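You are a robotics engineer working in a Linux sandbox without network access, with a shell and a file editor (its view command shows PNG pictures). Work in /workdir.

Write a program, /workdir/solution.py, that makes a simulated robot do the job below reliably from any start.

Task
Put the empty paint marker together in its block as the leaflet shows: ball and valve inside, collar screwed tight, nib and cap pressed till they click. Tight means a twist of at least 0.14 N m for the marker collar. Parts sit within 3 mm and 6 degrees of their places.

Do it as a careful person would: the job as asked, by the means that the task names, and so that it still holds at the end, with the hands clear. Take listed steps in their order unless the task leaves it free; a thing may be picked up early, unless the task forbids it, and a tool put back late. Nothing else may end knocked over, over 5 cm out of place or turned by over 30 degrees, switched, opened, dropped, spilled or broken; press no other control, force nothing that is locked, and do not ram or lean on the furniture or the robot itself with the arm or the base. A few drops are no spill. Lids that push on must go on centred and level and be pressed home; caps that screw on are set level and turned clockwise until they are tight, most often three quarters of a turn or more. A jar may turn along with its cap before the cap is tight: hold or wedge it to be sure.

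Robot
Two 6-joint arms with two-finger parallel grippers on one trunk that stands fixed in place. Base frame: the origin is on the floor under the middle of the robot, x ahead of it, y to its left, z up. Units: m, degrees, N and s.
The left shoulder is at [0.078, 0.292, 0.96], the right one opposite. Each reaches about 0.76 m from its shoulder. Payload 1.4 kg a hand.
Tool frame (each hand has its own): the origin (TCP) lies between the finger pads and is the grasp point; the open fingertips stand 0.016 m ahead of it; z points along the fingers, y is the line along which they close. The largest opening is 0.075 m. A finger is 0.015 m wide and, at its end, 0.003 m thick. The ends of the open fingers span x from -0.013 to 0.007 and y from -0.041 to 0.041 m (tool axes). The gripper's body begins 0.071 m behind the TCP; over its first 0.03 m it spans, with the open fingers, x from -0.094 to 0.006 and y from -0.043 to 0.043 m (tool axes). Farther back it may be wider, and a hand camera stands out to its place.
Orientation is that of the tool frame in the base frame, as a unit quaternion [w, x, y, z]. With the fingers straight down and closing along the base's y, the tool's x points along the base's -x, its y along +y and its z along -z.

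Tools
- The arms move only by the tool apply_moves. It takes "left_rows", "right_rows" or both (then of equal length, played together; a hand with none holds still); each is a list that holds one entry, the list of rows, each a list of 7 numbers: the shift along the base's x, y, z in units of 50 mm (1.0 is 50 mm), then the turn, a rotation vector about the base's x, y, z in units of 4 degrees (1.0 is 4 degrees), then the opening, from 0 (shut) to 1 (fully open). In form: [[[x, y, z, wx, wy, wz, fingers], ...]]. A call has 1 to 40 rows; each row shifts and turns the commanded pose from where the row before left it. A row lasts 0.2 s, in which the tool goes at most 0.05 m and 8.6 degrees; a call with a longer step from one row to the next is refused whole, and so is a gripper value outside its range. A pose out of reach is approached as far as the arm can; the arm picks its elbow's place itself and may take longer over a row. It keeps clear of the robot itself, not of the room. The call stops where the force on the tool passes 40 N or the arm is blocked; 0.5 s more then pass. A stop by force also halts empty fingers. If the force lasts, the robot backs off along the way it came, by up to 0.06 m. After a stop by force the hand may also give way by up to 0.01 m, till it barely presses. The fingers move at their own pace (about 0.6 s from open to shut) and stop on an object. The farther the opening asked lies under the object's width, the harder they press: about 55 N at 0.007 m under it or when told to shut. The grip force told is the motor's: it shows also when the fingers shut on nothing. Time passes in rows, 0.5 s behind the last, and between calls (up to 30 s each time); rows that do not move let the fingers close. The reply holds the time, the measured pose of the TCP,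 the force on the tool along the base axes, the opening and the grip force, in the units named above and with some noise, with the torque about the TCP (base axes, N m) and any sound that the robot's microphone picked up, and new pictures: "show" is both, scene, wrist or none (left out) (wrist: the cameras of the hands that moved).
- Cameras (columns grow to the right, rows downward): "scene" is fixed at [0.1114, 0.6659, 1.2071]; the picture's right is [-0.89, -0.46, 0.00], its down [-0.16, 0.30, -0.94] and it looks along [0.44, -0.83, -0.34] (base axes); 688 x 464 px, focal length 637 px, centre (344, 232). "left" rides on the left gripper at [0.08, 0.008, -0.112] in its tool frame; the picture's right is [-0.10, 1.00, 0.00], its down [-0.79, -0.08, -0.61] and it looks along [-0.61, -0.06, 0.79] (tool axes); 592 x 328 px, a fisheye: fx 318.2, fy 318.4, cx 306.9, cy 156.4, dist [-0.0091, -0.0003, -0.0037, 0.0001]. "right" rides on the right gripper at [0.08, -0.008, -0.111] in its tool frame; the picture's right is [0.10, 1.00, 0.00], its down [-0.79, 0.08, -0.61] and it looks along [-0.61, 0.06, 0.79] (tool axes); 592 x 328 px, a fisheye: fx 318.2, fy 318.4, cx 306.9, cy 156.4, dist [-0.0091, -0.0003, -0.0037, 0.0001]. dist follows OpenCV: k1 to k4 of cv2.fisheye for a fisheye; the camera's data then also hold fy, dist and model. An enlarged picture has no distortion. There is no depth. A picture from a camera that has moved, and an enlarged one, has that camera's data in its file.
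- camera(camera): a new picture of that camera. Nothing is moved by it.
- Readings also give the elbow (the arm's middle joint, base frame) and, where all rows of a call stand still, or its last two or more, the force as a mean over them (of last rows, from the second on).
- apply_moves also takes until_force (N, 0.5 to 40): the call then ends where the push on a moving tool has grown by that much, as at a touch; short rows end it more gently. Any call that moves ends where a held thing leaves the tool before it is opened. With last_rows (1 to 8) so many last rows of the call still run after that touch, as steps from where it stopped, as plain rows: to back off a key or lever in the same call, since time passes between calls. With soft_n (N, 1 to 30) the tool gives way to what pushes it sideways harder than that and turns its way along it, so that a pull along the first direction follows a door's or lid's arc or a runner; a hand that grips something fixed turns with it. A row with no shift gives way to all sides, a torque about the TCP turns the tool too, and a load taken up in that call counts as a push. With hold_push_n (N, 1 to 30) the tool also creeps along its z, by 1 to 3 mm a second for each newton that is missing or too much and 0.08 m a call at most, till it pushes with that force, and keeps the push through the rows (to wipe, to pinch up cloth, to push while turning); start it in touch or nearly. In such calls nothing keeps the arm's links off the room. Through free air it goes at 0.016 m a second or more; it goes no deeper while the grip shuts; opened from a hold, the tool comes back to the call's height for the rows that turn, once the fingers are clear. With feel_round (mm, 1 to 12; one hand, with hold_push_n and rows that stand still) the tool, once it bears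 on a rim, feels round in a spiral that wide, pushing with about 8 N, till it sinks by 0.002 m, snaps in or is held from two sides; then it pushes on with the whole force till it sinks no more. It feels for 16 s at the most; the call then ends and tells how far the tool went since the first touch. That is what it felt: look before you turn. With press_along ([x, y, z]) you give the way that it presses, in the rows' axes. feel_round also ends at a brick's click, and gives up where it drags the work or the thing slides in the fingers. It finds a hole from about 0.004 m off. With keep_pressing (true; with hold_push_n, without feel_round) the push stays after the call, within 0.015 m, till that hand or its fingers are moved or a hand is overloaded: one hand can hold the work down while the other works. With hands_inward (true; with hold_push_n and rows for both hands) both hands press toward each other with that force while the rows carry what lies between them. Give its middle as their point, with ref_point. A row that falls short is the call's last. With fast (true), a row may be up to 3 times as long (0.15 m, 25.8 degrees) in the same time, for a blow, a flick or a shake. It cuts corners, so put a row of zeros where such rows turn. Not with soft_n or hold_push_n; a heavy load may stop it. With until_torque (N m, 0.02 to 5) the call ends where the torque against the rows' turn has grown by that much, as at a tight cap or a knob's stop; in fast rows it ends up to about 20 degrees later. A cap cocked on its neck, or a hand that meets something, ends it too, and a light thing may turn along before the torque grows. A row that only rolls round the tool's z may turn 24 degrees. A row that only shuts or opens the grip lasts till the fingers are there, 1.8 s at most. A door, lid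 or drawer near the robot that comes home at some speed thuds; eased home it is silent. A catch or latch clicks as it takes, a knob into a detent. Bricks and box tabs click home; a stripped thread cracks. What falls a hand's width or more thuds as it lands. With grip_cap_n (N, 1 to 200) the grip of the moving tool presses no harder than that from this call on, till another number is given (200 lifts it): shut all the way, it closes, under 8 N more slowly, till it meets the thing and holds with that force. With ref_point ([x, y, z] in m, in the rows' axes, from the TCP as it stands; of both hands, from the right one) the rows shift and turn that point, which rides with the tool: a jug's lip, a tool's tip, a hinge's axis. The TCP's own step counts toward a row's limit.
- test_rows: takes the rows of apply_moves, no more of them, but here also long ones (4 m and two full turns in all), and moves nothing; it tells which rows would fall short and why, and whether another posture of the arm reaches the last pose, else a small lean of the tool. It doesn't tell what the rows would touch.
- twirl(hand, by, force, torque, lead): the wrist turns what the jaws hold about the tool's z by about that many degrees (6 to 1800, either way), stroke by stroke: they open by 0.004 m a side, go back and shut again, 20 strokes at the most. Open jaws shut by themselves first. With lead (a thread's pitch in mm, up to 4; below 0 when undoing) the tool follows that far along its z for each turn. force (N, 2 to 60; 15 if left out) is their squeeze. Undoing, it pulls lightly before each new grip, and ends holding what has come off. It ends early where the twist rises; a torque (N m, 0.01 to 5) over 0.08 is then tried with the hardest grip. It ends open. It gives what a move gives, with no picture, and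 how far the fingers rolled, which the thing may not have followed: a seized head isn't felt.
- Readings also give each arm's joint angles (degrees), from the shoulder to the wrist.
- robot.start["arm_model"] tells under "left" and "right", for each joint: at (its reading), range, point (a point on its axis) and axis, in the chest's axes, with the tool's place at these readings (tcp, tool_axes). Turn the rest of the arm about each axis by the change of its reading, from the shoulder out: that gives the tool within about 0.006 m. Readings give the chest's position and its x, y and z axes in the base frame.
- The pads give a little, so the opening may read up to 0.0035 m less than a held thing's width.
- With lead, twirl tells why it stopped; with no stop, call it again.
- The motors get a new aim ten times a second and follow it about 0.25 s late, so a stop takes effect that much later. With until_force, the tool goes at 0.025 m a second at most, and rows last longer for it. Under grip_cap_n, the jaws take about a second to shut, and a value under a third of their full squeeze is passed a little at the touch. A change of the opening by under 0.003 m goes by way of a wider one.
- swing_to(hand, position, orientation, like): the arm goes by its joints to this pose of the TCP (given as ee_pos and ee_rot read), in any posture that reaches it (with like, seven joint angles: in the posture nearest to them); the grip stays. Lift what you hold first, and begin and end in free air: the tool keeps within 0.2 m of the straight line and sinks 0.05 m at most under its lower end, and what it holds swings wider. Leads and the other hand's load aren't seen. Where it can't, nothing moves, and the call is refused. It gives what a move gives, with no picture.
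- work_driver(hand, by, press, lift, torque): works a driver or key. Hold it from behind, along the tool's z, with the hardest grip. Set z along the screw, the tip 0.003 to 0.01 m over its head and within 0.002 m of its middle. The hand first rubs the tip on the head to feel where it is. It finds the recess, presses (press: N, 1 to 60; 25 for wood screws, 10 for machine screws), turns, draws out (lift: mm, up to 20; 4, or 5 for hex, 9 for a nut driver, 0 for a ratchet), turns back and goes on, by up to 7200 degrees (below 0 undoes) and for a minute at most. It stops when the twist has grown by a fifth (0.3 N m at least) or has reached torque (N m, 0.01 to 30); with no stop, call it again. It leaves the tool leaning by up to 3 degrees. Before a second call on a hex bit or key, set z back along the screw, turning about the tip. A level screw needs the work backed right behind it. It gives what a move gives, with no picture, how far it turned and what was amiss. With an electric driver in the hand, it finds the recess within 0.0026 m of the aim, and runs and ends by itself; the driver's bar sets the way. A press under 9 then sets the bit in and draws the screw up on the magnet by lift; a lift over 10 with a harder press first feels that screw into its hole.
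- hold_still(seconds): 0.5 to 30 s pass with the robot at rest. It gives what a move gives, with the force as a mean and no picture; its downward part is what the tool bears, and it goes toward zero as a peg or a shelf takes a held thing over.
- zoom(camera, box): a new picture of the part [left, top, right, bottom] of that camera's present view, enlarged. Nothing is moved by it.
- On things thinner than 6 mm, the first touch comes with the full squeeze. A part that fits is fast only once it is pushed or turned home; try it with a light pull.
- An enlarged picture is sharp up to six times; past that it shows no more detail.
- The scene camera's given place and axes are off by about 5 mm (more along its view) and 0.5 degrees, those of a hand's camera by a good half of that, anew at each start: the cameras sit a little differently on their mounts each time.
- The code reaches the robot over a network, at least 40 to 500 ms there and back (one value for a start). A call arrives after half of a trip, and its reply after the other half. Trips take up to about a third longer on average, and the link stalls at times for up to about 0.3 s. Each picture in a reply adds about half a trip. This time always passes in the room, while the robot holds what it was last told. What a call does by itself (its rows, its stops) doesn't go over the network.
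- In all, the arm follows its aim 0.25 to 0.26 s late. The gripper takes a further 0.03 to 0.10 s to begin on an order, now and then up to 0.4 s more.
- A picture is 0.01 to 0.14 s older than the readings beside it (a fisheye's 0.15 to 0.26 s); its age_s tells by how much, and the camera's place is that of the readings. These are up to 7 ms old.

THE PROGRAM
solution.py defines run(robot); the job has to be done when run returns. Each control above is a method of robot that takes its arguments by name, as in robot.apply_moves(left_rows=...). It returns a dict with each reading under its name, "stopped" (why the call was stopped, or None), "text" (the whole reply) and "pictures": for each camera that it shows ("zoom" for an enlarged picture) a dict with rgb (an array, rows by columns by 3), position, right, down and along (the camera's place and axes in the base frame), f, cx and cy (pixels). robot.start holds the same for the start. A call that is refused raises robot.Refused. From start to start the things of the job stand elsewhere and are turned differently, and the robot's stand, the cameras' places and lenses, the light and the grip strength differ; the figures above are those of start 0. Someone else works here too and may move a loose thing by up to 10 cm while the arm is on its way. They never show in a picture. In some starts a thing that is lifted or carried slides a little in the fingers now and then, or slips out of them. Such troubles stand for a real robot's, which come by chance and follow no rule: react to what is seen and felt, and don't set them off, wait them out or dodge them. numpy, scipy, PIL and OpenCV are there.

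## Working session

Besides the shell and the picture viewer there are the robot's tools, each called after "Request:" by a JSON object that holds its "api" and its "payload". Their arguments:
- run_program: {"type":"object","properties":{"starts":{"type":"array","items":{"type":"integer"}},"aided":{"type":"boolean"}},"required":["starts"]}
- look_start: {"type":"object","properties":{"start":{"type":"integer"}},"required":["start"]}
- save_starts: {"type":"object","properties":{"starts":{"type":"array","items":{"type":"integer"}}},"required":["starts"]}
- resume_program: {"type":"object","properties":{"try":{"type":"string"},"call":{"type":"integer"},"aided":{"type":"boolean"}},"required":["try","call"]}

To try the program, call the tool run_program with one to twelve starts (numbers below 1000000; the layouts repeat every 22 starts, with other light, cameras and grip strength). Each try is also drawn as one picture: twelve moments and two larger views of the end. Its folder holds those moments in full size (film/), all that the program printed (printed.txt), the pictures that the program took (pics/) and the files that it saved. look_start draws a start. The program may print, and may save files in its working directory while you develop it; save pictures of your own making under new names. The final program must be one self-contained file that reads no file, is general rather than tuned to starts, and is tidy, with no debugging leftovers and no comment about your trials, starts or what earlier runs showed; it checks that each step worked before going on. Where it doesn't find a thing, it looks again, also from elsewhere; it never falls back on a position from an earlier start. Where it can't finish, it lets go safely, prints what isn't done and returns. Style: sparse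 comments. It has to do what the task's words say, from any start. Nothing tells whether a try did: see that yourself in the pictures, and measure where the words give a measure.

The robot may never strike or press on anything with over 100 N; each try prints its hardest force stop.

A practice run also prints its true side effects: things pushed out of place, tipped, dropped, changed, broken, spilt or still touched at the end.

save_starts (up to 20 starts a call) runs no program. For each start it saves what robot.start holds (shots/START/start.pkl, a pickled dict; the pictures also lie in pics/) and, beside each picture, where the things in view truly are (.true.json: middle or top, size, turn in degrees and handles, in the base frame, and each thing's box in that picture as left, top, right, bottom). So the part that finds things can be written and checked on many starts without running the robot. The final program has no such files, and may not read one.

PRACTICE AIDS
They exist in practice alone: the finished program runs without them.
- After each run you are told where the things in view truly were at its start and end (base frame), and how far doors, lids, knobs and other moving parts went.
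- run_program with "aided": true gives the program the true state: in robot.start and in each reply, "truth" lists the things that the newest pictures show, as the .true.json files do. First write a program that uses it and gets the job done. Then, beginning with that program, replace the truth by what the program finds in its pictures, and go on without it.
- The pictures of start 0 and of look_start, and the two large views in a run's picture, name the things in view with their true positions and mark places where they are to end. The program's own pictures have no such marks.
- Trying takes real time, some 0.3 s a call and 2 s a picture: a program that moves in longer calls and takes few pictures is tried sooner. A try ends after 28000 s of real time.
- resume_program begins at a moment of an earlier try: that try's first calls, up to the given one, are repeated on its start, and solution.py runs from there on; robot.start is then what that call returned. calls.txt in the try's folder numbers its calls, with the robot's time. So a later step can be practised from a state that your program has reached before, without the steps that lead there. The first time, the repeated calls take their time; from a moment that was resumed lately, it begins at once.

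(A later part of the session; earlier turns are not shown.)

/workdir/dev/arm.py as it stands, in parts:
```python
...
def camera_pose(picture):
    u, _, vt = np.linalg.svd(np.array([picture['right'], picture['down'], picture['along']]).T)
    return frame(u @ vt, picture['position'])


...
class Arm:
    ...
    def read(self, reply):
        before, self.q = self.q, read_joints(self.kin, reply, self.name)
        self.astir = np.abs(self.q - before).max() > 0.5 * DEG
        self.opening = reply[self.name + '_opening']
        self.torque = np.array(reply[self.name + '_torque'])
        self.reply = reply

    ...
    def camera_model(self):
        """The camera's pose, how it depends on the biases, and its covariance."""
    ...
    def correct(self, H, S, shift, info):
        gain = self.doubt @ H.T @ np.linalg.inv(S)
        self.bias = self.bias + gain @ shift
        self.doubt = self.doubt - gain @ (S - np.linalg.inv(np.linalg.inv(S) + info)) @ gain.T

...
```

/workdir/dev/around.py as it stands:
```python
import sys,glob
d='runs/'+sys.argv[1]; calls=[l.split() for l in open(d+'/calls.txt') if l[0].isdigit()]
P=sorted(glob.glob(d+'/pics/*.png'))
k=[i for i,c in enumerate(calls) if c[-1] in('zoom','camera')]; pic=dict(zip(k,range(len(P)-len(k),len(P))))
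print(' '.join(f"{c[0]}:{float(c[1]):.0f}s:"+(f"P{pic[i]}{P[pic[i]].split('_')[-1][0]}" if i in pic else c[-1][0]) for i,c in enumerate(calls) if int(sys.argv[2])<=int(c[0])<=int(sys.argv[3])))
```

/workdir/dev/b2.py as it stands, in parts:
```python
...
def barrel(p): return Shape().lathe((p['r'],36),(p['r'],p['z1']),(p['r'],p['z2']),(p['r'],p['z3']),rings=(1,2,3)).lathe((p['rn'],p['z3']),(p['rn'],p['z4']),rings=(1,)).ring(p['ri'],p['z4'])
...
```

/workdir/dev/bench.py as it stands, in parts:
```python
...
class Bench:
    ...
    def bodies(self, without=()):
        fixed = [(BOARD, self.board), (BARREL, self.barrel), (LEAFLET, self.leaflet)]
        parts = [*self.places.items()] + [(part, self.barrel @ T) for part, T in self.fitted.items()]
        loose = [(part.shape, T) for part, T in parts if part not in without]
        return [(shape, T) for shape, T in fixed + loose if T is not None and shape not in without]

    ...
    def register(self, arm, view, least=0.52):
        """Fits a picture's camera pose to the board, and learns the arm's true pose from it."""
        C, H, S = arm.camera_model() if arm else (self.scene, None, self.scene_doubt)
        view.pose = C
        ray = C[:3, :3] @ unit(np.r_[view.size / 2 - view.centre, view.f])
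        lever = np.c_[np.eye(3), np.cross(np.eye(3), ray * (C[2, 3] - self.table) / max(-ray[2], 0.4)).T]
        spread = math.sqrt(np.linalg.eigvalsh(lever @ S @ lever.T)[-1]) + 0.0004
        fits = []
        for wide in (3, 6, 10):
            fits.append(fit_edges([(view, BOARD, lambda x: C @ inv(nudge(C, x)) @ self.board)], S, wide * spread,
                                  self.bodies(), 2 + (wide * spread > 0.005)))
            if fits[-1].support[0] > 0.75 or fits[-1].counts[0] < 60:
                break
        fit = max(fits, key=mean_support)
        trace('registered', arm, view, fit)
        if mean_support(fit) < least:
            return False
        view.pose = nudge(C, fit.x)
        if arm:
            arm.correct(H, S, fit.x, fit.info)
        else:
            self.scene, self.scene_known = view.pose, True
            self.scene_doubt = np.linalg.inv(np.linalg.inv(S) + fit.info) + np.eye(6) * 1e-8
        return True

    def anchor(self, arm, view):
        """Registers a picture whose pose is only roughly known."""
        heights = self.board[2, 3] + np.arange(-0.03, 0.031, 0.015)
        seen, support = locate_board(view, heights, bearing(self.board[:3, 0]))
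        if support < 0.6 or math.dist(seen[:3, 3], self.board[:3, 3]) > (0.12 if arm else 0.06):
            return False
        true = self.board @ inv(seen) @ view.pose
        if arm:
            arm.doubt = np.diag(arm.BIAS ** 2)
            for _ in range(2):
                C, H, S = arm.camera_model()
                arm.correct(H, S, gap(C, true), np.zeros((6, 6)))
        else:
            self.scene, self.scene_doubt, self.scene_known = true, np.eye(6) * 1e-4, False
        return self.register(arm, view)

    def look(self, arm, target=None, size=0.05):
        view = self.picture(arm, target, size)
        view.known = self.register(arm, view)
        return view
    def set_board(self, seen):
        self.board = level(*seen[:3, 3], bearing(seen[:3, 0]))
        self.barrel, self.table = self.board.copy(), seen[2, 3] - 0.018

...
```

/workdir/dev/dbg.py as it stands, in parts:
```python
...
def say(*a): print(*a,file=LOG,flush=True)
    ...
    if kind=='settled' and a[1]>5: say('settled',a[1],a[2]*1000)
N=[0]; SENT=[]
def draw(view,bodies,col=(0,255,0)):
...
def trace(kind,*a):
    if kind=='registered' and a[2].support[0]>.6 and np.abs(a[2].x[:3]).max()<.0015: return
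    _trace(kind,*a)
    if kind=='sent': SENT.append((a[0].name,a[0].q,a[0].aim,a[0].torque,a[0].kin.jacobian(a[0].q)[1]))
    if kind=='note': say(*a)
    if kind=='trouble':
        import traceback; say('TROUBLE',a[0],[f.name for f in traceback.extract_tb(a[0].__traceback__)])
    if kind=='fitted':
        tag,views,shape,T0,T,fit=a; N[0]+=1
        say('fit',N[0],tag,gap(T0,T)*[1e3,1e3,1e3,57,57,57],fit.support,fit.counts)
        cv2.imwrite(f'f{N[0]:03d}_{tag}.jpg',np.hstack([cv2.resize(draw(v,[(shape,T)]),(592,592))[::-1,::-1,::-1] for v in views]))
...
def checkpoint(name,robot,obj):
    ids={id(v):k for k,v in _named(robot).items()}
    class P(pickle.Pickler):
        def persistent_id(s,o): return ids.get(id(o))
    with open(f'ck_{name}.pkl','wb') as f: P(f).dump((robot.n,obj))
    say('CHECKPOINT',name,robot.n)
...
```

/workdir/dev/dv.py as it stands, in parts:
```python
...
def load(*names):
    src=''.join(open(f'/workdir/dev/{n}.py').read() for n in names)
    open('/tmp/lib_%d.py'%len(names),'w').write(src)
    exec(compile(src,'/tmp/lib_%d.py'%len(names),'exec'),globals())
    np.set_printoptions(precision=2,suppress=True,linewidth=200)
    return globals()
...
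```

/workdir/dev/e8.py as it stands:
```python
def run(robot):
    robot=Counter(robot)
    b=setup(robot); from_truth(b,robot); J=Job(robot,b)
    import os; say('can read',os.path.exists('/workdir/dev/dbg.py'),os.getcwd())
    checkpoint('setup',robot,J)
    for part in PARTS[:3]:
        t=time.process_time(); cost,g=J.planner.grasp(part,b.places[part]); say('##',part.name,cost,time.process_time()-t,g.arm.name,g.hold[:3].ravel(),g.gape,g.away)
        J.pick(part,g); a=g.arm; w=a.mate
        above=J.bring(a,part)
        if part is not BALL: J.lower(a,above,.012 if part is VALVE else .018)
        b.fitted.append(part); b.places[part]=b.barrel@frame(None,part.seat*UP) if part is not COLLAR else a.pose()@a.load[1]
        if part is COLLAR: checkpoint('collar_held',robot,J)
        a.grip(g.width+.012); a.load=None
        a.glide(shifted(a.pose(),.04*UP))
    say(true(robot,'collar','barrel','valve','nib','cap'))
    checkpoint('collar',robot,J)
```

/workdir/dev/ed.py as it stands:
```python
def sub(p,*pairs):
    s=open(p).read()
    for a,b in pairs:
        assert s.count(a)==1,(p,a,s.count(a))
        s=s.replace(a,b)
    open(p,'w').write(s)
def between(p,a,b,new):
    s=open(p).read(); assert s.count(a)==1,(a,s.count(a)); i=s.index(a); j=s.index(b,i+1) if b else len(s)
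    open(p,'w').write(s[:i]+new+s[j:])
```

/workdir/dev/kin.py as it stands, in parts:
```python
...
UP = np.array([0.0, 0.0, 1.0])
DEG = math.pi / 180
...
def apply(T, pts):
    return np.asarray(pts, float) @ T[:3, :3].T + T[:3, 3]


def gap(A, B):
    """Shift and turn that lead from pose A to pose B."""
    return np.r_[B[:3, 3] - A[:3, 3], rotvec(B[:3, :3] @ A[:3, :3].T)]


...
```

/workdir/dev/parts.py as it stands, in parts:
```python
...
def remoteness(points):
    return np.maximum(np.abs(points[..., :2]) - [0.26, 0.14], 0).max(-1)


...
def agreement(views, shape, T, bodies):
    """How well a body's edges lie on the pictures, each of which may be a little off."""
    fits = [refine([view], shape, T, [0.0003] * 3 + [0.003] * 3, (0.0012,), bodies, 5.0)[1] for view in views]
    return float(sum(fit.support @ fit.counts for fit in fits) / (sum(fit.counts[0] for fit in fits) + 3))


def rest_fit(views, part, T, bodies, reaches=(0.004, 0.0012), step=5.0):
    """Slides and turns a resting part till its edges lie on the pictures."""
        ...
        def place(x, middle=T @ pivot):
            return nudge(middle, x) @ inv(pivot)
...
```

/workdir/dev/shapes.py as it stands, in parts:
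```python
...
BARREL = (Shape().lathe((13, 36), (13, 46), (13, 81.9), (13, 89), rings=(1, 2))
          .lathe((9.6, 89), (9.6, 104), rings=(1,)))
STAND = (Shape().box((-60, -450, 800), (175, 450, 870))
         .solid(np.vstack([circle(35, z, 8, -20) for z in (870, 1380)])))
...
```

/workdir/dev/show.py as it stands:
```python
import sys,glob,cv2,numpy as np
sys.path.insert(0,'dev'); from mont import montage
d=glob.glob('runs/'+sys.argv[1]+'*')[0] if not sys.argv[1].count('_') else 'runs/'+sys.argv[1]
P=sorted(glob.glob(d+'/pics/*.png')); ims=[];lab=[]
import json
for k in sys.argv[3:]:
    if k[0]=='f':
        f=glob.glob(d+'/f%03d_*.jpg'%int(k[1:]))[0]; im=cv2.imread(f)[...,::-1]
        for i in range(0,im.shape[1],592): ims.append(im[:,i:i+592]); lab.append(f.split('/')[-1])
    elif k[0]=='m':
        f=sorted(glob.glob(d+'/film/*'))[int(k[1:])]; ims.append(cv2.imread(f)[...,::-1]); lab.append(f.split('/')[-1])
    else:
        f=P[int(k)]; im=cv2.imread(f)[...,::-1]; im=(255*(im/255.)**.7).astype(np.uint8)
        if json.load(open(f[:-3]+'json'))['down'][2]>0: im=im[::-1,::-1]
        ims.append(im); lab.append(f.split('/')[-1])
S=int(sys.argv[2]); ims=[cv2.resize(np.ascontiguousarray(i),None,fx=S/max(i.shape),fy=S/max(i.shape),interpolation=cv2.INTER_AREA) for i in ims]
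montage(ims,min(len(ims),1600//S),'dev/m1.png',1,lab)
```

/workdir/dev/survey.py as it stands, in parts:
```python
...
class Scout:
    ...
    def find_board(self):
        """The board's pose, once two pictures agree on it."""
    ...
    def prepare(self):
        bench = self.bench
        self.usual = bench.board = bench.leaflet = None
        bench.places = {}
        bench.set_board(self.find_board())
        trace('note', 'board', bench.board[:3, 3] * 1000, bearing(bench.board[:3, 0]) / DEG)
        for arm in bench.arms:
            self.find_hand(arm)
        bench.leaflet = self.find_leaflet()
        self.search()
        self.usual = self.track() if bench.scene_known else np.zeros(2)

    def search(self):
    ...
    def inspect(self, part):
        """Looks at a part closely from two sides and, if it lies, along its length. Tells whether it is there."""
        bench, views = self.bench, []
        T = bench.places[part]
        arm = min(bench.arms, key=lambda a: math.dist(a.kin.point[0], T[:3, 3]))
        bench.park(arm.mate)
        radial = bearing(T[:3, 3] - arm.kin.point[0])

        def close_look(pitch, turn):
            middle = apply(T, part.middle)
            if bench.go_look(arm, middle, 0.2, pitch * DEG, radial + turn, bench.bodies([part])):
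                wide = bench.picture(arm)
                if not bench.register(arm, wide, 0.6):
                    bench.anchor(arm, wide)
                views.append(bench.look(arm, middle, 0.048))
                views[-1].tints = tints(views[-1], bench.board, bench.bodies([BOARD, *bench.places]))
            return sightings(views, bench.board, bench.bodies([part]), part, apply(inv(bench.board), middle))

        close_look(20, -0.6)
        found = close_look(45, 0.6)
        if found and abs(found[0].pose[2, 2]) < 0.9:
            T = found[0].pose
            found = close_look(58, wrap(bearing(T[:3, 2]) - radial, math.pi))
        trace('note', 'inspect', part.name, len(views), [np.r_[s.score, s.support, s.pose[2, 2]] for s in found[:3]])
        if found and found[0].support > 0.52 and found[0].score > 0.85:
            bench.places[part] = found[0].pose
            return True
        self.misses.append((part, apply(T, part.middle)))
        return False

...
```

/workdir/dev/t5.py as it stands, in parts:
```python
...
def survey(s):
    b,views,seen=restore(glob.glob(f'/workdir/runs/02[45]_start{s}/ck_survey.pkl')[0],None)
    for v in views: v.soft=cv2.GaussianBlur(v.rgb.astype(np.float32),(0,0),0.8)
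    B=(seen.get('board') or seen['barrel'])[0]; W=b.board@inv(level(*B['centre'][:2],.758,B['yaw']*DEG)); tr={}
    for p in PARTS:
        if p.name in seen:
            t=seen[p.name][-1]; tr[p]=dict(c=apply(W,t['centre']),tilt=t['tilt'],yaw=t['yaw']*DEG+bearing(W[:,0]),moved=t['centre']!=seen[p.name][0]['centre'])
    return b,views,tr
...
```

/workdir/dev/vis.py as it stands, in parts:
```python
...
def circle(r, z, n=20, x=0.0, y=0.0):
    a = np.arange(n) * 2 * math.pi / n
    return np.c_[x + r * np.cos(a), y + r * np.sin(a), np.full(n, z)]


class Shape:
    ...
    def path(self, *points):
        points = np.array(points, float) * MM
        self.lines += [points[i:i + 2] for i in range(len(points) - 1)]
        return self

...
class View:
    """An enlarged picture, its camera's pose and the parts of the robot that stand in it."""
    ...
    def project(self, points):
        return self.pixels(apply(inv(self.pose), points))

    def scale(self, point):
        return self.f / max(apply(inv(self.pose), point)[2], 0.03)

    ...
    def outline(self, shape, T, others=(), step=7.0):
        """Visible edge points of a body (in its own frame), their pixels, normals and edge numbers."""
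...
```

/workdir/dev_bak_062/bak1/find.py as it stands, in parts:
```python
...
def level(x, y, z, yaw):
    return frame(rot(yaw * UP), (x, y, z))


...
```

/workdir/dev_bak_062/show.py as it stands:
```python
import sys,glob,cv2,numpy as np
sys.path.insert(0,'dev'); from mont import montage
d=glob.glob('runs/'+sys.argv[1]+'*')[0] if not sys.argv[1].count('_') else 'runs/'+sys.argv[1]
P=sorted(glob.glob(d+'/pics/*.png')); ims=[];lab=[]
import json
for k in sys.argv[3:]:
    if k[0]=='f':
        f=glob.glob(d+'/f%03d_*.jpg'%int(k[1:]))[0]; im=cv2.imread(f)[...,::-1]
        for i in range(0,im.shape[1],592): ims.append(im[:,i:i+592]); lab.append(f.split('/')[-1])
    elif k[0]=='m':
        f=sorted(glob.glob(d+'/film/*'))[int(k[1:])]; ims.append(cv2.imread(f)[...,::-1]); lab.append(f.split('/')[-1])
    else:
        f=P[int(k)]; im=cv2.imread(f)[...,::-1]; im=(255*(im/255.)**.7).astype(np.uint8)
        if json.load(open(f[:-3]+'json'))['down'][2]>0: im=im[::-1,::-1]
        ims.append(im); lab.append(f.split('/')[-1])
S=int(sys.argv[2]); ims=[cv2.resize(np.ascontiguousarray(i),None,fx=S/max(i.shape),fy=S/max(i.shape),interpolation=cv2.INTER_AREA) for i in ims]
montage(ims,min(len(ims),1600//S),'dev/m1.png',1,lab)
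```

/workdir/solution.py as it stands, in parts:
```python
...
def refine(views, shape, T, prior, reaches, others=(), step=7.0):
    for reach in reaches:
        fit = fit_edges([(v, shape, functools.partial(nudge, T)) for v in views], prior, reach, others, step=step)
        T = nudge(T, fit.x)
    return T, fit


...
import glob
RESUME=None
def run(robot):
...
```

```bash
cd /workdir && L=runs/065_start253/log.txt; n=$(grep -n "CHECKPOINT 3pre1" $L | head -1 | cut -d: -f1); sed -n "$n,\$p" $L | grep  "^watch\|^reg\|^track\|^fit\|^unpl\|CHECK" | cut -c1-150 | head -32; rm -f dev/m1.png; python dev/show.py 065_start253 400 f36 f38 f45
```

```text
CHECKPOINT 3pre1 515
watch [ 0.31  0.11 -0.   -1.37 -1.49  0.  ] [0.8  0.83 0.27 0.31] [True, True]
fit 32 nib [-1.25  0.91  1.76 -0.54 -0.08 -0.63] [0.81 0.15] [95. 78.]
watch [-0.1   0.26 -0.   -3.29 -4.57  0.  ] [0.78 0.82 0.27 0.29] [True, True]
fit 33 nib [-0.63  0.46  1.06 -0.61 -0.13  0.05] [0.81 0.13] [92. 75.]
CHECKPOINT 4ins1 536
track [ 0.21 -0.35 -0.   -0.    0.    0.69] (0.7253942698502694, 0.37666547219900653)
fit 34 recheck [ 0.41 -0.06 -0.46 -0.    0.06  0.21] 0.8401206689089205 0
fit 35 recheck [ 0.52  0.11  0.17  0.   -0.21  0.22] 0.8690390825513077 0
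reg right [0.] [0.] [0. 0. 0. 0. 0. 0.]
watch [ -0.06  -0.11   0.     9.81 -17.54  -0.  ] [0.   0.65 0.   0.48 0.   0.35] [True, True, True]
fit 36 cap [-0.07  0.46 -0.63  0.35 -0.4  -0.  ] [0.82 0.79 0.09] [127. 148.  85.]
reg right [0.] [0.] [0. 0. 0. 0. 0. 0.]
watch [ -0.05   0.11   0.    11.75 -15.34   0.  ] [0.87 0.63 0.   0.52 0.   0.36] [True, True, True]
fit 37 cap [-0.33 -0.01  0.01 -0.49 -0.26  0.  ] [0.91 0.8  0.09] [ 98. 137.  85.]
reg right [0.] [0.] [0. 0. 0. 0. 0. 0.]
watch [  0.     0.12   0.    15.8  -20.81   0.  ] [0.32 0.79 0.   0.45 0.75 0.51] [True, True, True]
fit 38 cap [-0.03 -0.32 -0.39  0.78  1.13 -0.17] [0.78 0.72 0.11] [127.  83.  83.]
reg right [0.] [0.] [0. 0. 0. 0. 0. 0.]
watch [ -0.45  -0.39   0.     9.32 -13.86   0.  ] [0.8  0.   0.   0.51 0.72 0.47] [True, True, True]
fit 39 cap [ 0.01  0.55  0.32 -0.84 -0.81 -0.31] [0.92 0.88 0.12] [107.  69.  87.]
reg right [0.] [0.] [0. 0. 0. 0. 0. 0.]
watch [ -0.03  -0.04  -0.    16.48 -21.14   0.  ] [0.51 0.54 0.   0.49 0.75 0.52] [True, True, True]
fit 40 cap [-0.38 -1.14 -0.31 -0.54 -0.73  0.11] [0.85 0.79 0.15] [97. 80. 83.]
reg right [0.] [0.] [0. 0. 0. 0. 0. 0.]
watch [-0.65 -0.49  0.01  7.97 -9.72  0.  ] [0.75 0.85 0.   0.59 0.66 0.48] [True, True, True]
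fit 41 cap [1.49 0.53 1.45 0.09 0.05 0.17] [0.95 0.84 0.14] [99. 71. 87.]
reg right [0.] [0.] [0. 0. 0. 0. 0. 0.]
watch [ -0.15  -0.06   0.    12.47 -18.68   0.  ] [0.82 0.86 0.   0.47 0.67 0.47] [True, True, True]
fit 42 cap [-1.07  0.59 -1.38  0.49  0.53 -0.22] [0.94 0.89 0.12] [101.  76.  86.]
reg right [0.] [0.] [0. 0. 0. 0. 0. 0.]
watch [  0.03   0.03  -0.    16.08 -23.61   0.  ] [0.84 0.75 0.   0.46 0.72 0.52] [True, True, True]
```

View /workdir/dev/m1.png

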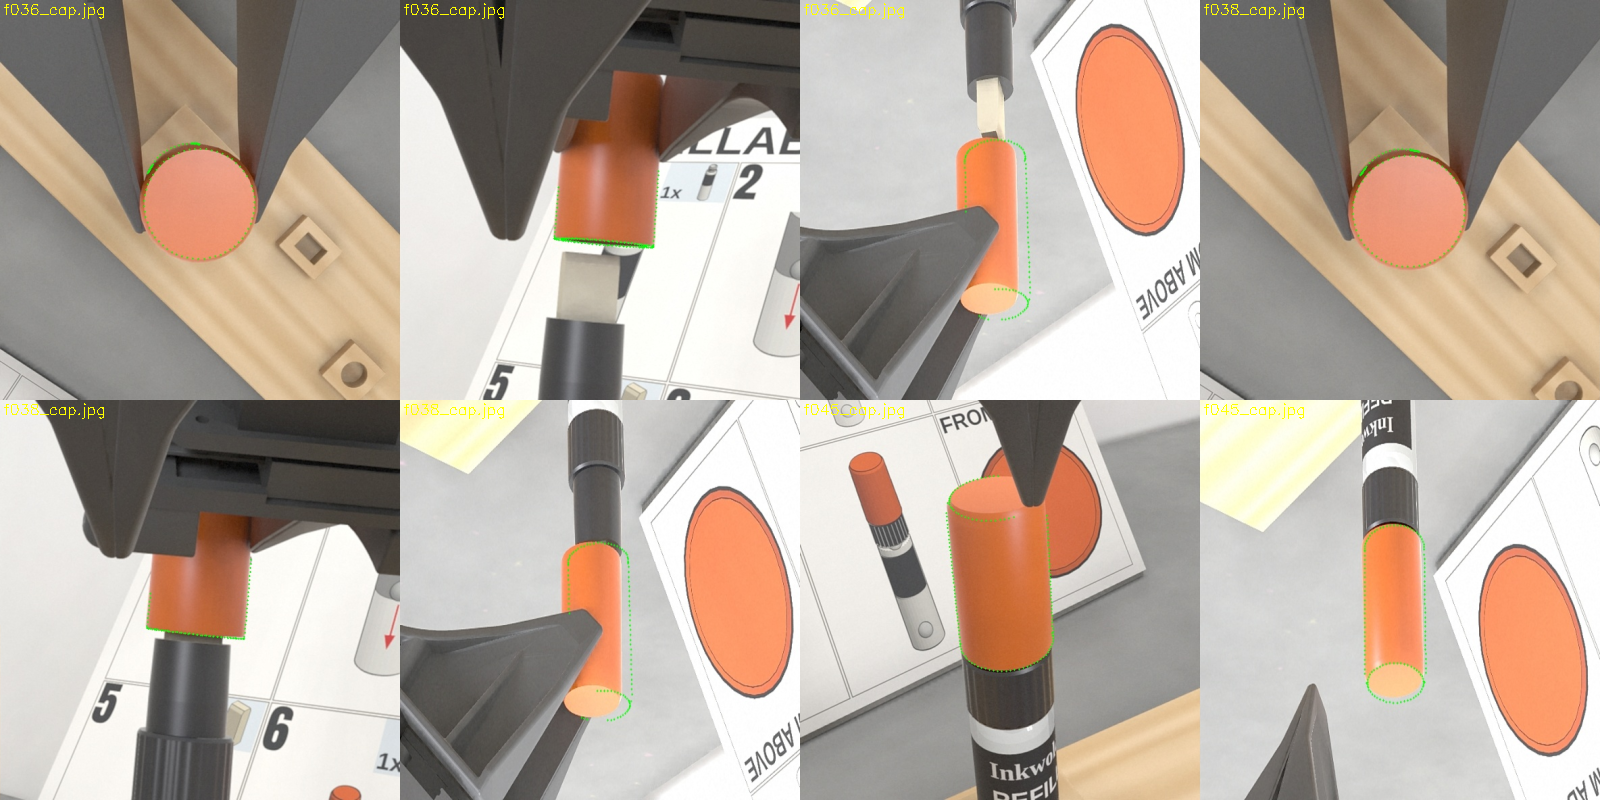

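```bash
cd /workdir && L=runs/065_start253/log.txt; grep -n "^reg None\|^track\|CHECK\|^board\|^leaflet\|^barrel\|^review\|^fit [0-9]* \(valve\|nib\|ball\)" $L | cut -c1-170 | head -64; echo; grep -h "^track" runs/06[35]_*/log.txt runs/05[34]_*/log.txt runs/04[89]_*/log.txt | sed -E 's/.*\((0\.[0-9]{2})[0-9]*, (0\.[0-9]{1}).*/\2/' | sort | uniq -c | tr '\n' ' '
```

```text
2:CHECKPOINT 0ins1 0
3:board [512.8   90.98 760.38] -90.42435344228875
4:reg None [0.76] [226.] [  4.68 -10.75 -17.33  -0.74 -23.12  -5.44]
5:leaflet None 0.6491644917776076
6:leaflet None 0.5666801633327495
7:leaflet None 0.6069373525831327
8:leaflet left 0.8670778051940512
15:barrel 0.7788441450340358
16:track [ 0.   -0.1  -0.    0.    0.   -0.23] (0.7302128894048139, 0.3883659888641146)
24:fit 3 ball [-0.45 -0.66  0.2   0.   -0.   -0.  ] [0.95] [23.]
26:fit 4 ball [ 0.22  0.12 -0.03 -0.    0.    0.  ] [0.91] [23.]
32:CHECKPOINT 1ins1 121
33:track [-0.05  0.47  0.   -0.    0.   -0.2 ] (0.7311410845144684, 0.3892720818190358)
34:review cap 0.6016727395263717
35:review nib 0.7112564513339977
36:review collar 0.6935401296706799
37:review valve 0.19359872092715688
39:barrel 0.7690286834377523
49:fit 7 valve [-0.26  0.79 -1.08  0.36  0.6   0.  ] [0.78 0.48 0.27] [136.  64.  67.]
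51:reg None [0.7] [59.] [0.51 0.13 1.93 0.79 1.86 0.19]
53:fit 8 valve [ 0.51 -0.08 -0.01 -0.16  0.05 -0.04] [0.77 0.51 0.31] [136.  75.  64.]
59:reg None [0.72] [116.] [ 3.37  1.8  -1.75 -2.19  0.97 -2.87]
61:fit 9 valve [0.1  0.19 0.06 0.08 0.16 0.  ] [0.8  0.73 0.35] [119. 137.  91.]
64:CHECKPOINT 2ins1 225
65:track [ 0.73  0.27 -0.   -0.    0.   -0.86] (0.7307086682152454, 0.38927315359052495)
66:review cap 0.6126269854466573
67:review nib 0.7757818402902905
68:review collar 0.711318836070656
86:CHECKPOINT 2scr1 282
87:track [ 0.47  0.47 -0.   -0.    0.   -0.05] (0.7312379090545302, 0.38783831152407433)
88:review cap 0.6217761093576145
89:review nib 0.7317758071797762
163:track [ 0.7  -0.18  0.   -0.    0.   -0.55] (0.735788017977967, 0.3918045239408836)
164:review cap 0.6267873058083239
165:review nib 0.7227540130401383
170:CHECKPOINT 3ins1 448
171:track [ 0.52  0.27  0.   -0.    0.   -0.37] (0.7309771619510808, 0.375105706222976)
172:review cap 0.6282887483631276
173:review nib 0.7591282991326218
184:fit 29 nib [ 1.39 -1.18 -0.43  0.71  1.43  0.13] [0.79 0.73 0.07] [79. 69. 52.]
187:fit 30 nib [-0.04  0.18 -0.19  0.09 -0.16 -0.16] [0.77 0.81 0.21] [79. 80. 51.]
195:fit 31 nib [-0.28  0.09  1.44  0.26 -0.56  0.57] [0.75 0.78 0.12] [95. 78. 75.]
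197:CHECKPOINT 3pre1 515
199:fit 32 nib [-1.25  0.91  1.76 -0.54 -0.08 -0.63] [0.81 0.15] [95. 78.]
206:fit 33 nib [-0.63  0.46  1.06 -0.61 -0.13  0.05] [0.81 0.13] [92. 75.]
209:CHECKPOINT 4ins1 536
210:track [ 0.21 -0.35 -0.   -0.    0.    0.69] (0.7253942698502694, 0.37666547219900653)
211:review cap 0.628235900088501
315:CHECKPOINT 4ins2 778
316:track [ 0.22  0.62  0.   -0.    0.    0.61] (0.7254564790759598, 0.40177602575920457)
320:CHECKPOINT 4pre1 786
325:CHECKPOINT 4ins3 797
326:track [ 0.28  0.42  0.   -0.    0.    0.01] (0.7272511099959816, 0.4006732859711527)
330:CHECKPOINT 4pre2 805
335:CHECKPOINT 4ins4 816
336:board [520.83  85.64 756.64] -90.49270060252341
337:reg None [0.86] [227.] [ 0.1   2.56  1.92 -0.19  1.05 -0.43]
338:leaflet None 0.6677082269279472
340:barrel 0.8047760090339102
341:track [ 0.03 -0.17 -0.    0.   -0.    1.51] (0.8533100229686169, 0.5000353776168927)
345:CHECKPOINT 4pre3 896

      7 0.3       2 0.4       1 0.5      28 0.6     453 0.7      23 0.8 
```

```bash
cd /workdir && sed -n '/^def locate_board/,/^def locate_leaflet/p' dev/find.py && cat > dev/t_scene.py <<'EOF'
import json,glob,re,multiprocessing as mp
src=''.join(open(f'/workdir/dev/{n}.py').read() for n in 'kin vis shapes find parts arm bench survey plan job'.split())
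exec(src)
LAST=[]
def trace(kind,*a):
    if kind=='registered': LAST.append(a[2])
np.set_printoptions(precision=2,suppress=True,linewidth=200); cv2.setNumThreads(1)
def setup(d):
    m=re.search(r'^board \[(.*)\] (\S+)',open(d+'/log.txt').read(),re.M)
    if not m: return
    board=level(*np.fromstring(m[1],sep=' ')/1000,float(m[2])*DEG)
    J=sorted(glob.glob(d+'/pics/*.json')); s=[f for f in J if f.endswith('scene.json')]
    if not s: return
    S=json.load(open(s[0]))
    for f in J:
        j=json.load(open(f))
        if f.endswith('zoom.json') and math.dist(j['position'],S['position'])<.002: break
    j['rgb']=cv2.imread(f[:-4]+'png')[...,::-1].copy()
    def fresh():
        b=Bench.__new__(Bench); b.scene=camera_pose(S); b.scene_doubt=np.eye(6)*1e-4; b.scene_known=False
        b.leaflet=None; b.places={}; b.fitted={}; b.set_board(board); return b,View(j,b.scene,[(STAND,np.eye(4),.01)])
    return fresh
def one(d):
    fresh=setup(d)
    if not fresh: return
    out=[]
    for how in ('register','anchor'):
        b,v=fresh(); ok=getattr(b,how)(None,v)
        out.append((ok*LAST[-1].support[0],agreement([v],BARREL,b.barrel,b.bodies()),v.project(apply(b.barrel,.14*UP))/v.scale(b.barrel[:3,3])))
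    return d.split('/')[-1],out[0][0],out[0][1],out[1][0],out[1][1],np.linalg.norm(out[0][2]-out[1][2])*1000
if __name__=='__main__':
    R=[r for r in mp.Pool().map(one,sorted(d for p in ('04[3489]','05[34]','06[35]') for d in glob.glob(f'/workdir/runs/{p}_*'))) if r]
    print(len(R))
    for r in R:
        if min(r[1],r[3])<.83 or abs(r[1]-r[3])>.02 or min(r[2],r[4])<.55: print(r[0],np.array(r[1:]))
    print(np.median([r[1:] for r in R],0))
EOF
nproc; time python dev/t_scene.py
```

```text
def locate_board(view, heights, expected=None):
    """The board's pose as this view has it, and how well its edges agree."""
    red, yellow, bright = hues(view)
    wood = (red > 0.1) & (yellow > 0.22) & (red < yellow)
    vote = np.float32(wood) - np.float32((yellow < 0.15) & (bright > 55))
    cell, half = 0.006, 42
    grid = np.dstack(np.meshgrid(np.arange(0, 1.0, cell), np.arange(-0.65, 0.65, cell), [0.0], indexing='ij'))
    stamp = np.dstack(np.meshgrid(*[np.arange(-half, half + 1) * cell] * 2, [0.0], indexing='ij'))
    stamps = []
    for yaw in np.arange(0, 180, 3) * DEG:
        out = (np.abs(stamp @ rot(yaw * UP))[..., :2] - [0.205, 0.07]).max(-1)
        stamps.append((yaw, np.float32(out < 0) - np.float32((out > 0) & (out < 0.04))))
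    guesses = []
    for z in heights:
        uv = view.project(grid + (z - 0.009) * UP)
        plan = view.sample(vote, uv) * view.inside(uv)
        matches = [(cv2.minMaxLoc(cv2.matchTemplate(plan, s, cv2.TM_CCORR))[1::2], yaw) for yaw, s in stamps]
        (score, (j, i)), yaw = max(matches)
        guesses.append((score, *grid[i + half, j + half, :2], z, yaw))
    best = None, 0.0
    for _, x, y, z, yaw in sorted(guesses)[-3:]:
        for turn, slide in itertools.product((0, math.pi), (0, -0.02, 0.02)):
            if expected is not None and math.cos(yaw + turn - expected) < 0.9:
                continue
            T = level(x, y, z, yaw + turn) @ frame(None, (slide, 0, 0))
            T, fit = refine([view], BOARD, T, [0.02] * 3 + [0.04] * 3, (0.02, 0.008), [(BARREL, T)])
            if mean_support(fit) > best[1] and fit.counts[0] > 40:
                best = T, mean_support(fit)
    return best


def locate_leaflet(view, table, others):
2
92
043_start48 [0.82 0.69 0.83 0.69 0.41]
044_start1011 [ 0.59  0.35  0.66  0.24 20.88]
053_start153 [0.93 0.78 0.97 0.79 2.68]
065_start253 [ 0.75  0.65  0.93  0.74 13.14]
[0.9  0.75 0.9  0.74 0.37]
real	0m37.870s
user	0m46.633s
sys	0m0.896s
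```

```bash
cd /workdir && grep -E "^(reg None|track|board|leaflet)" runs/044_start1011/log.txt | head -8 | cut -c1-140; cat > dev/t_scene2.py <<'EOF'
exec(open('/workdir/dev/t_scene.py').read().split("if __name__")[0])
ims=[]
for d in ('044_start1011','065_start253'):
    for how in ('register','anchor'):
        b,v=setup('/workdir/runs/'+d)(); getattr(b,how)(None,v); im=v.rgb.copy()
        for s,T in b.bodies():
            for u in v.outline(s,T,b.bodies(),4)[1]: cv2.circle(im,tuple(np.round(u).astype(int)),1,(0,0,255),-1)
        ims.append(im[...,::-1])
cv2.imwrite('/workdir/dev/m1.png',np.vstack([np.hstack(ims[:2]),np.hstack(ims[2:])]))
EOF
rm -f dev/m1.png; python dev/t_scene2.py
```

```text
board [452.23  62.87 764.82] -46.17457040271764
reg None [0.56] [85.] [ -3.86  -7.59   8.03   2.4  -16.95 -16.06]
reg None [0.66] [69.] [ -6.57 -23.89 -13.53   5.6  -10.18   7.27]
leaflet None 0.6624456811533285
reg None [0.57] [90.] [-6.48 -6.22  1.48  5.24 -1.28  5.27]
track [0. 0. 0. 0. 0. 0.] (0.48271319123899736, 0.5147018083308131)
reg None [0.57] [88.] [-5.68 -5.59  0.01  6.64 -2.55  3.97]
reg None [0.67] [35.] [-6.23 -9.3   4.34  1.49  2.1  10.45]
```

View /workdir/dev/m1.png

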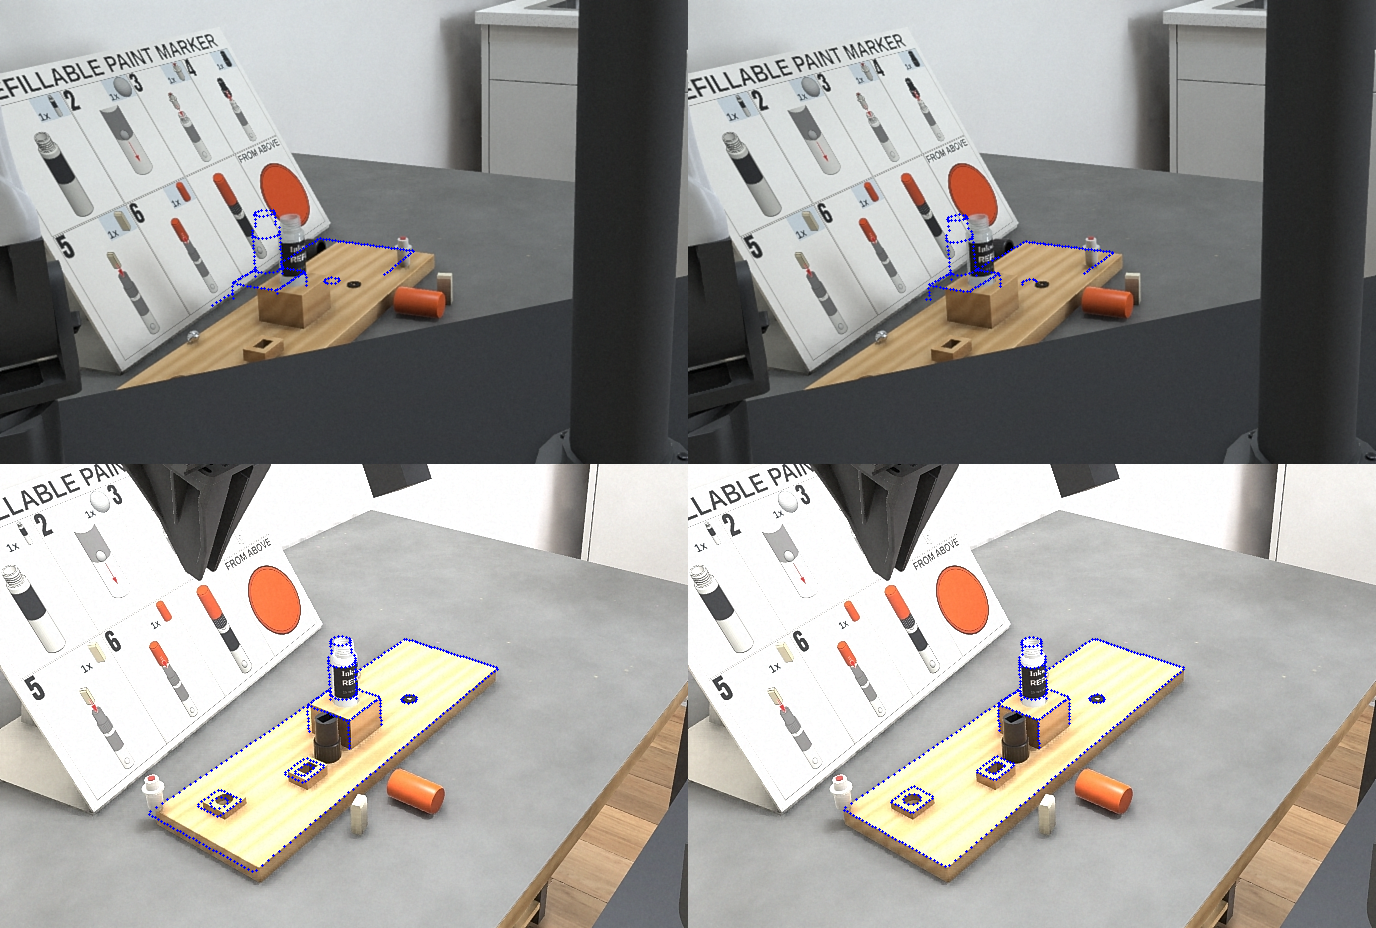

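```bash
cd /workdir && python - <<'EOF'
import sys; sys.path.insert(0,'dev')
from ed import sub
sub('dev/bench.py',
('''        C, H, S = arm.camera_model() if arm else (self.scene, None, self.scene_doubt)
''','''        if not (arm or self.scene_known):
            return False
        C, H, S = arm.camera_model() if arm else (self.scene, None, self.scene_doubt)
'''),
('''            self.scene, self.scene_known = view.pose, True
''','''            self.scene = view.pose
'''),
('''                arm.correct(H, S, gap(C, true), np.zeros((6, 6)))
        else:
            self.scene, self.scene_doubt, self.scene_known = true, np.eye(6) * 1e-4, False
        return self.register(arm, view)
''','''                arm.correct(H, S, gap(C, true), np.zeros((6, 6)))
            return self.register(arm, view)
        # No other viewpoint will ever correct the scene camera, so it is only relied on if it fits really well.
        before, self.scene, self.scene_doubt, self.scene_known = self.scene, true, np.eye(6) * 1e-4, True
        if not self.register(None, view, 0.79):
            self.scene, self.scene_known = before, False
        return self.scene_known
'''))
sub('dev/survey.py',('''        bench.places = {}
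        bench.set_board(self.find_board())''','''        bench.places, bench.scene_known = {}, False
        bench.set_board(self.find_board())'''))
EOF
L=runs/065_start258/log.txt; n=$(grep -n "CHECKPOINT 4ins2" $L | head -1 | cut -d: -f1); sed -n "$n,\$p" $L | cut -c1-150 | head -30;  python dev/around.py 065_start258 560 665
```

```text
CHECKPOINT 4ins2 539
track [-0.07 -0.03 -0.   -0.    0.    0.14] (0.8876986455818996, 0.7268942575519699)
review cap 0.09653788416658046
reg left [0.93] [218.] [ 0.48 -0.59 -1.51 -0.39  2.48  1.77]
detected [('cap', np.float64(1.69), array([ 459.53, -311.4 ,  740.73]), 0)]
barrel 0.8610779393084249
reg right [0.] [0.] [0. 0. 0. 0. 0. 0.]
reg right [0.] [0.] [0. 0. 0. 0. 0. 0.]
reg right [0.] [0.] [0. 0. 0. 0. 0. 0.]
inspect cap 3 [array([ 1.34,  0.42, -0.04]), array([1.34, 0.51, 0.07])]
detected [('cap', np.float64(1.43), array([ 459.12, -310.79,  740.77]), 0)]
barrel 0.854217548034289
reg right [0.] [0.] [0. 0. 0. 0. 0. 0.]
reg right [0.] [0.] [0. 0. 0. 0. 0. 0.]
reg right [0.] [0.] [0. 0. 0. 0. 0. 0.]
inspect cap 3 [array([1.51, 0.53, 0.02]), array([1.44, 0.54, 0.05])]
cost 2.4955075807031326
pick cap right [-0.97  0.   -0.26  0.04] (0.027599999899928424, 0.043599999899928424, array([0.01, 0.  , 0.06]))
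reg right [0.] [0.] [0. 0. 0. 0. 0. 0.]
fit 35 recheck [ 1.95  1.08 -1.04  1.22 -2.63  0.2 ] 0.6527810096994011 0
reg right [0.] [0.] [0. 0. 0. 0. 0. 0.]
fit 36 recheck [-0.14 -0.4   1.69 -1.41  3.    0.18] 0.4907229223198204 0
gripped cap 0.0267
reg right [0.] [0.] [0. 0. 0. 0. 0. 0.]
reg right [0.] [0.] [0. 0. 0. 0. 0. 0.]
reg left [0.] [0.] [0. 0. 0. 0. 0. 0.]
reg None [0.] [0.] [0. 0. 0. 0. 0. 0.]
watch [-0.03 -0.01 -0.   -7.12 -7.54  0.  ] [0.   0.69 0.   0.72] [False, True, True]
unplaced 0.6906152709250875 [ 0. 55.] [ 3.22 -0.54 -0.52]
fit 37 cap [-2.81 -1.49  1.09 -4.31 -1.63  0.01] [0.88 0.9 ] [44. 21.]
560:880s:a 561:880s:P203z 562:880s:P204z 563:881s:P205z 564:885s:a 565:891s:a 566:892s:a 567:892s:P206z 568:892s:P207z 569:892s:P208z 570:897s:a 571:898s:a 572:898s:P209z 573:898s:P210z 574:898s:P211z 575:902s:a 576:902s:a 577:903s:P212z 578:903s:P213z 579:903s:P214z 580:912s:a 581:913s:a 582:913s:P215z 583:913s:P216z 584:914s:P217z 585:921s:a 586:921s:a 587:922s:P218z 588:922s:P219z 589:922s:P220z 590:929s:a 591:930s:a 592:930s:P221z 593:930s:P222z 594:936s:a 595:936s:a 596:936s:P223z 597:937s:P224z 598:940s:a 599:941s:a 600:941s:P225z 601:941s:P226z 602:946s:a 603:950s:a 604:950s:a 605:951s:P227z 606:951s:P228z 607:951s:P229z 608:955s:a 609:955s:a 610:956s:P230z 611:956s:P231z 612:956s:P232z 613:959s:a 614:960s:a 615:960s:P233z 616:960s:P234z 617:961s:P235z 618:966s:a 619:967s:a 620:967s:P236z 621:967s:P237z 622:967s:P238z 623:972s:a 624:978s:a 625:979s:a 626:979s:P239z 627:979s:P240z 628:980s:P241z 629:983s:a 630:984s:a 631:984s:P242z 632:984s:P243z 633:984s:P244z 634:988s:a 635:989s:a 636:989s:P245z 637:989s:P246z 638:989s:P247z 639:993s:a 640:994s:a 641:994s:P248z 642:994s:P249z 643:995s:P250z 644:1000s:a 645:1000s:a 646:1000s:P251z 647:1001s:P252z 648:1001s:P253z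 649:1008s:a 650:1009s:a 651:1009s:P254z 652:1009s:P255z 653:1014s:a 654:1015s:a 655:1015s:P256z 656:1015s:P257z 657:1019s:a 658:1019s:a 659:1020s:P258z 660:1020s:P259z 661:1026s:a 662:1027s:a 663:1027s:P260z 664:1027s:P261z 665:1030s:a
```

```bash
cd /workdir && rm -f dev/m1.png && python dev/show.py 065_start258 265 254 255 256 257 258 259 260 261 262 263; sed -n '/^def agreement/,/^def intrudes/p' dev/parts.py
```

```text
def agreement(views, shape, T, bodies):
    """How well a body's edges lie on the pictures, each of which may be a little off."""
    fits = [refine([view], shape, T, [0.0003] * 3 + [0.003] * 3, (0.0012,), bodies, 5.0)[1] for view in views]
    return float(sum(fit.support @ fit.counts for fit in fits) / (sum(fit.counts[0] for fit in fits) + 3))


def rest_fit(views, part, T, bodies, reaches=(0.004, 0.0012), step=5.0):
    """Slides and turns a resting part till its edges lie on the pictures."""
    for reach in reaches:
        pivot = frame(None, part.middle)

        def place(x, middle=T @ pivot):
            return nudge(middle, x) @ inv(pivot)
        turns = [0.03, 0.03, 0.15] if abs(T[2, 2]) < 0.9 else [0.003, 0.003, 0.15 if part is NIB else 1e-4]
        terms = [(view, part.shape, place) for view in views]
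        fit = fit_edges(terms, [0.003, 0.003, 0.0001] + turns, reach, bodies, step=step)
        T = place(fit.x)
    return T, agreement(views, part.shape, T, bodies)


def sightings(views, board, bodies, part, spot):
    """What speaks for each way in which the part could rest near a spot of the board's frame, the best first."""
    spots = spot + lattice(0.006 if part is BALL else 0.015, 0.0015 if part is BALL else 0.0025)
    spots[:, 2] = floor_at(spots)
    spots = apply(board, spots)
    middle = spots[len(spots) // 2]
    views = best_views(views, middle + 0.012 * UP, bodies, 7)
    guesses, found = [], []
    for odds, poses in stances(part) if views else ():
        scores = contrast(views, part, shifted(poses, middle), spots - middle)
        if scores.max() > 0.15:
            scores += 1.5 * likeness(views[:3], part, shifted(poses, middle), spots - middle)
            first = scores.max(1).argmax()
            for k in {first, (first + 18) % len(poses)}:
                guesses.append((scores[k].max(), odds, shifted(poses[k], spots[scores[k].argmax()])))
    for score, odds, T in guesses:
        if score > 0.75 * max(g[0] for g in guesses):
            T, support = rest_fit(views[:5], part, T, bodies)
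            score = contrast(views, part, T[None], np.zeros((1, 3)))[0, 0] + support
            if part is CAP:
                # The edge of its mouth is faint, which would count against a mouth that faces the cameras.
                score += 0.1 * np.mean([unit(middle - view.pose[:3, 3])[:2] @ T[:2, 2] for view in views])
            found.append(Sighting(score - odds, support, part, T))
    return sorted(found, key=lambda s: -s.score)


def intrudes(a, b):
```

View /workdir/dev/m1.png

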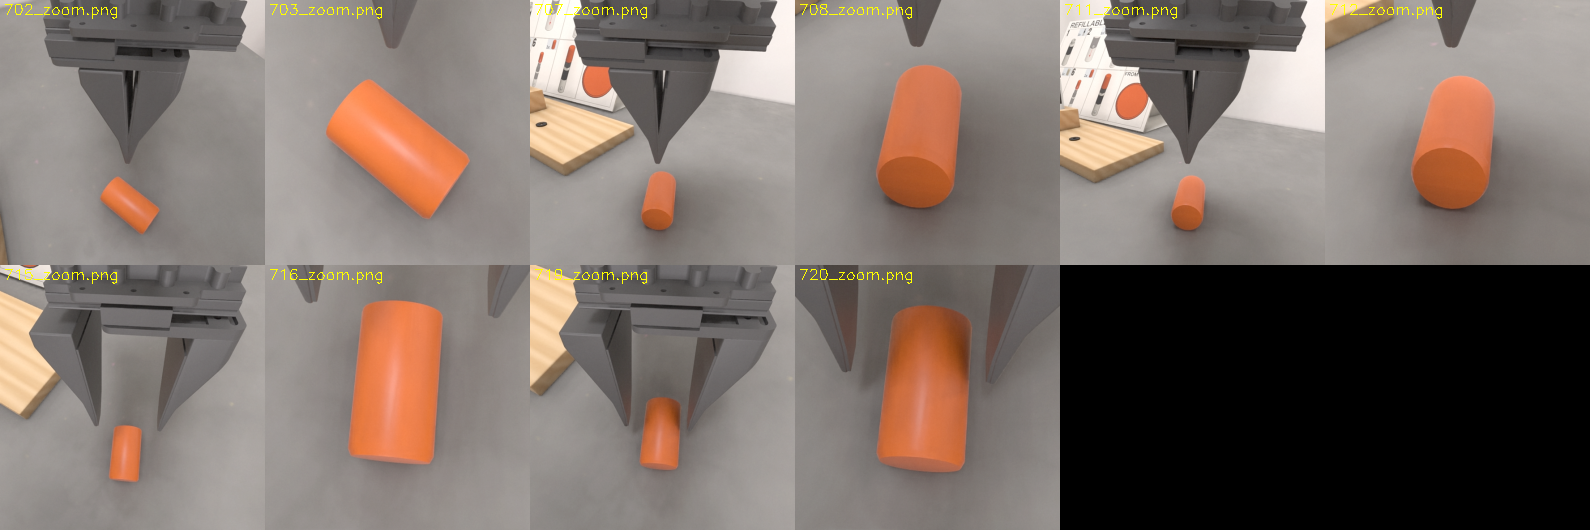

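```bash
cd /workdir && sed -n '/^def remoteness/,/^def stances/p' dev/parts.py && grep -n "rest_fit(\|agreement(" dev/{parts,survey,job,bench,plan}.py && python - <<'EOF'
import sys; sys.path.insert(0,'dev')
from ed import sub
sub('dev/parts.py',
('''def agreement(views, shape, T, bodies):
    """How well a body's edges lie on the pictures, each of which may be a little off."""
    fits = [refine([view], shape, T, [0.0003] * 3 + [0.003] * 3, (0.0012,), bodies, 5.0)[1] for view in views]
''','''def agreement(views, shape, T, bodies, remote=0.0):
    """How well a body's edges lie on the pictures. Each may be a little off, the more the farther from the board."""
    doubt = 0.0003 + 0.015 * np.clip(remote - 0.02, 0, 0.1)
    fits = [refine([view], shape, T, [doubt] * 3 + [10 * doubt] * 3, (4 * doubt,), bodies, 5.0)[1] for view in views]
'''),
('''reaches=(0.004, 0.0012), step=5.0):''','''reaches=(0.004, 0.0012), remote=0.0):'''),
('''reach, bodies, step=step)
        T = place(fit.x)
    return T, agreement(views, part.shape, T, bodies)''','''reach, bodies, step=5.0)
        T = place(fit.x)
    return T, agreement(views, part.shape, T, bodies, remote)'''),
('''rest_fit(views[:5], part, T, bodies)''','''rest_fit(views[:5], part, T, bodies, remote=remoteness(spot))'''))
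sub('dev/survey.py',('''        trace('note', 'inspect', part.name''','''        trace('inspected', part, views, bench, T)
        trace('note', 'inspect', part.name'''))
sub('dev/dbg.py',('''    if kind=='note': say(*a)
''','''    if kind=='note': say(*a)
    if kind=='inspected' and KEEP:
        N[0]+=1; p,v,b,T=a; checkpoint(f'insp{N[0]}{p.name}',b.robot,(b,p,v,T))
'''),('N=[0]; SENT=[]','N=[0]; SENT=[]; KEEP=False'))
EOF
dev/build.sh e15; sed -i "s/^RESUME=None/RESUME=('065_start258','4ins2'); KEEP=True/" solution.py; python -m py_compile solution.py
```

```text
def remoteness(points):
    return np.maximum(np.abs(points[..., :2]) - [0.26, 0.14], 0).max(-1)


def floor_at(points):
    """The height of the board or table under points given in the board's frame."""
    return np.where((np.abs(points[..., :2]) < [0.2005, 0.0655]).all(-1), 0.0, -0.018)


@functools.lru_cache(maxsize=None)
def stances(part):
dev/parts.py:133:def agreement(views, shape, T, bodies):
dev/parts.py:139:def rest_fit(views, part, T, bodies, reaches=(0.004, 0.0012), step=5.0):
dev/parts.py:150:    return T, agreement(views, part.shape, T, bodies)
dev/parts.py:170:            T, support = rest_fit(views[:5], part, T, bodies)
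dev/survey.py:120:        trace('note', 'barrel', agreement(views, BARREL, bench.barrel, bench.bodies()))
dev/survey.py:121:        if agreement(views, BARREL, bench.barrel, bench.bodies()) < 0.35:
dev/survey.py:141:                support = rest_fit([view], part, T, bench.bodies(), (0.006, 0.002, 0.001))[1]
dev/job.py:166:        T, support = rest_fit([view], part, bench.places[part], bench.bodies())
```

Request:
{"api": "resume_program", "payload": {"try": "065_start258", "call": 539}}

```text
start 258: the program ran to its end; ended at 1056 s after 142 calls; force stops 0; side effects: none; picture: runs/066_start258/film.png
truly, at the start (base frame, m): mixing ball middle [0.525, 0.108, 0.763], turned -113.0 degrees; marker valve middle [0.475, 0.222, 0.748], turned -167.0 degrees; marker collar middle [0.456, -0.051, 0.78], turned -29.0 degrees; felt nib middle [0.482, 0.044, 0.775], turned -90.0 degrees; jumbo marker cap middle [0.506, -0.236, 0.754], turned -11.0 degrees; empty marker barrel middle [0.51, -0.01, 0.81], turned -90.0 degrees; marker filling board middle [0.51, -0.01, 0.767], turned -90.0 degrees; paint marker leaflet middle [0.703, 0.102, 0.873], turned -86.0 degrees
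truly, at the end (base frame, m): marker valve middle [0.507, -0.007, 0.857], turned 105.0 degrees; marker collar middle [0.507, -0.007, 0.871], turned -28.0 degrees; felt nib middle [0.507, -0.007, 0.895], turned -28.0 degrees; jumbo marker cap middle [0.507, -0.007, 0.893], turned 105.0 degrees; empty marker barrel middle [0.507, -0.007, 0.81], turned -89.0 degrees
```

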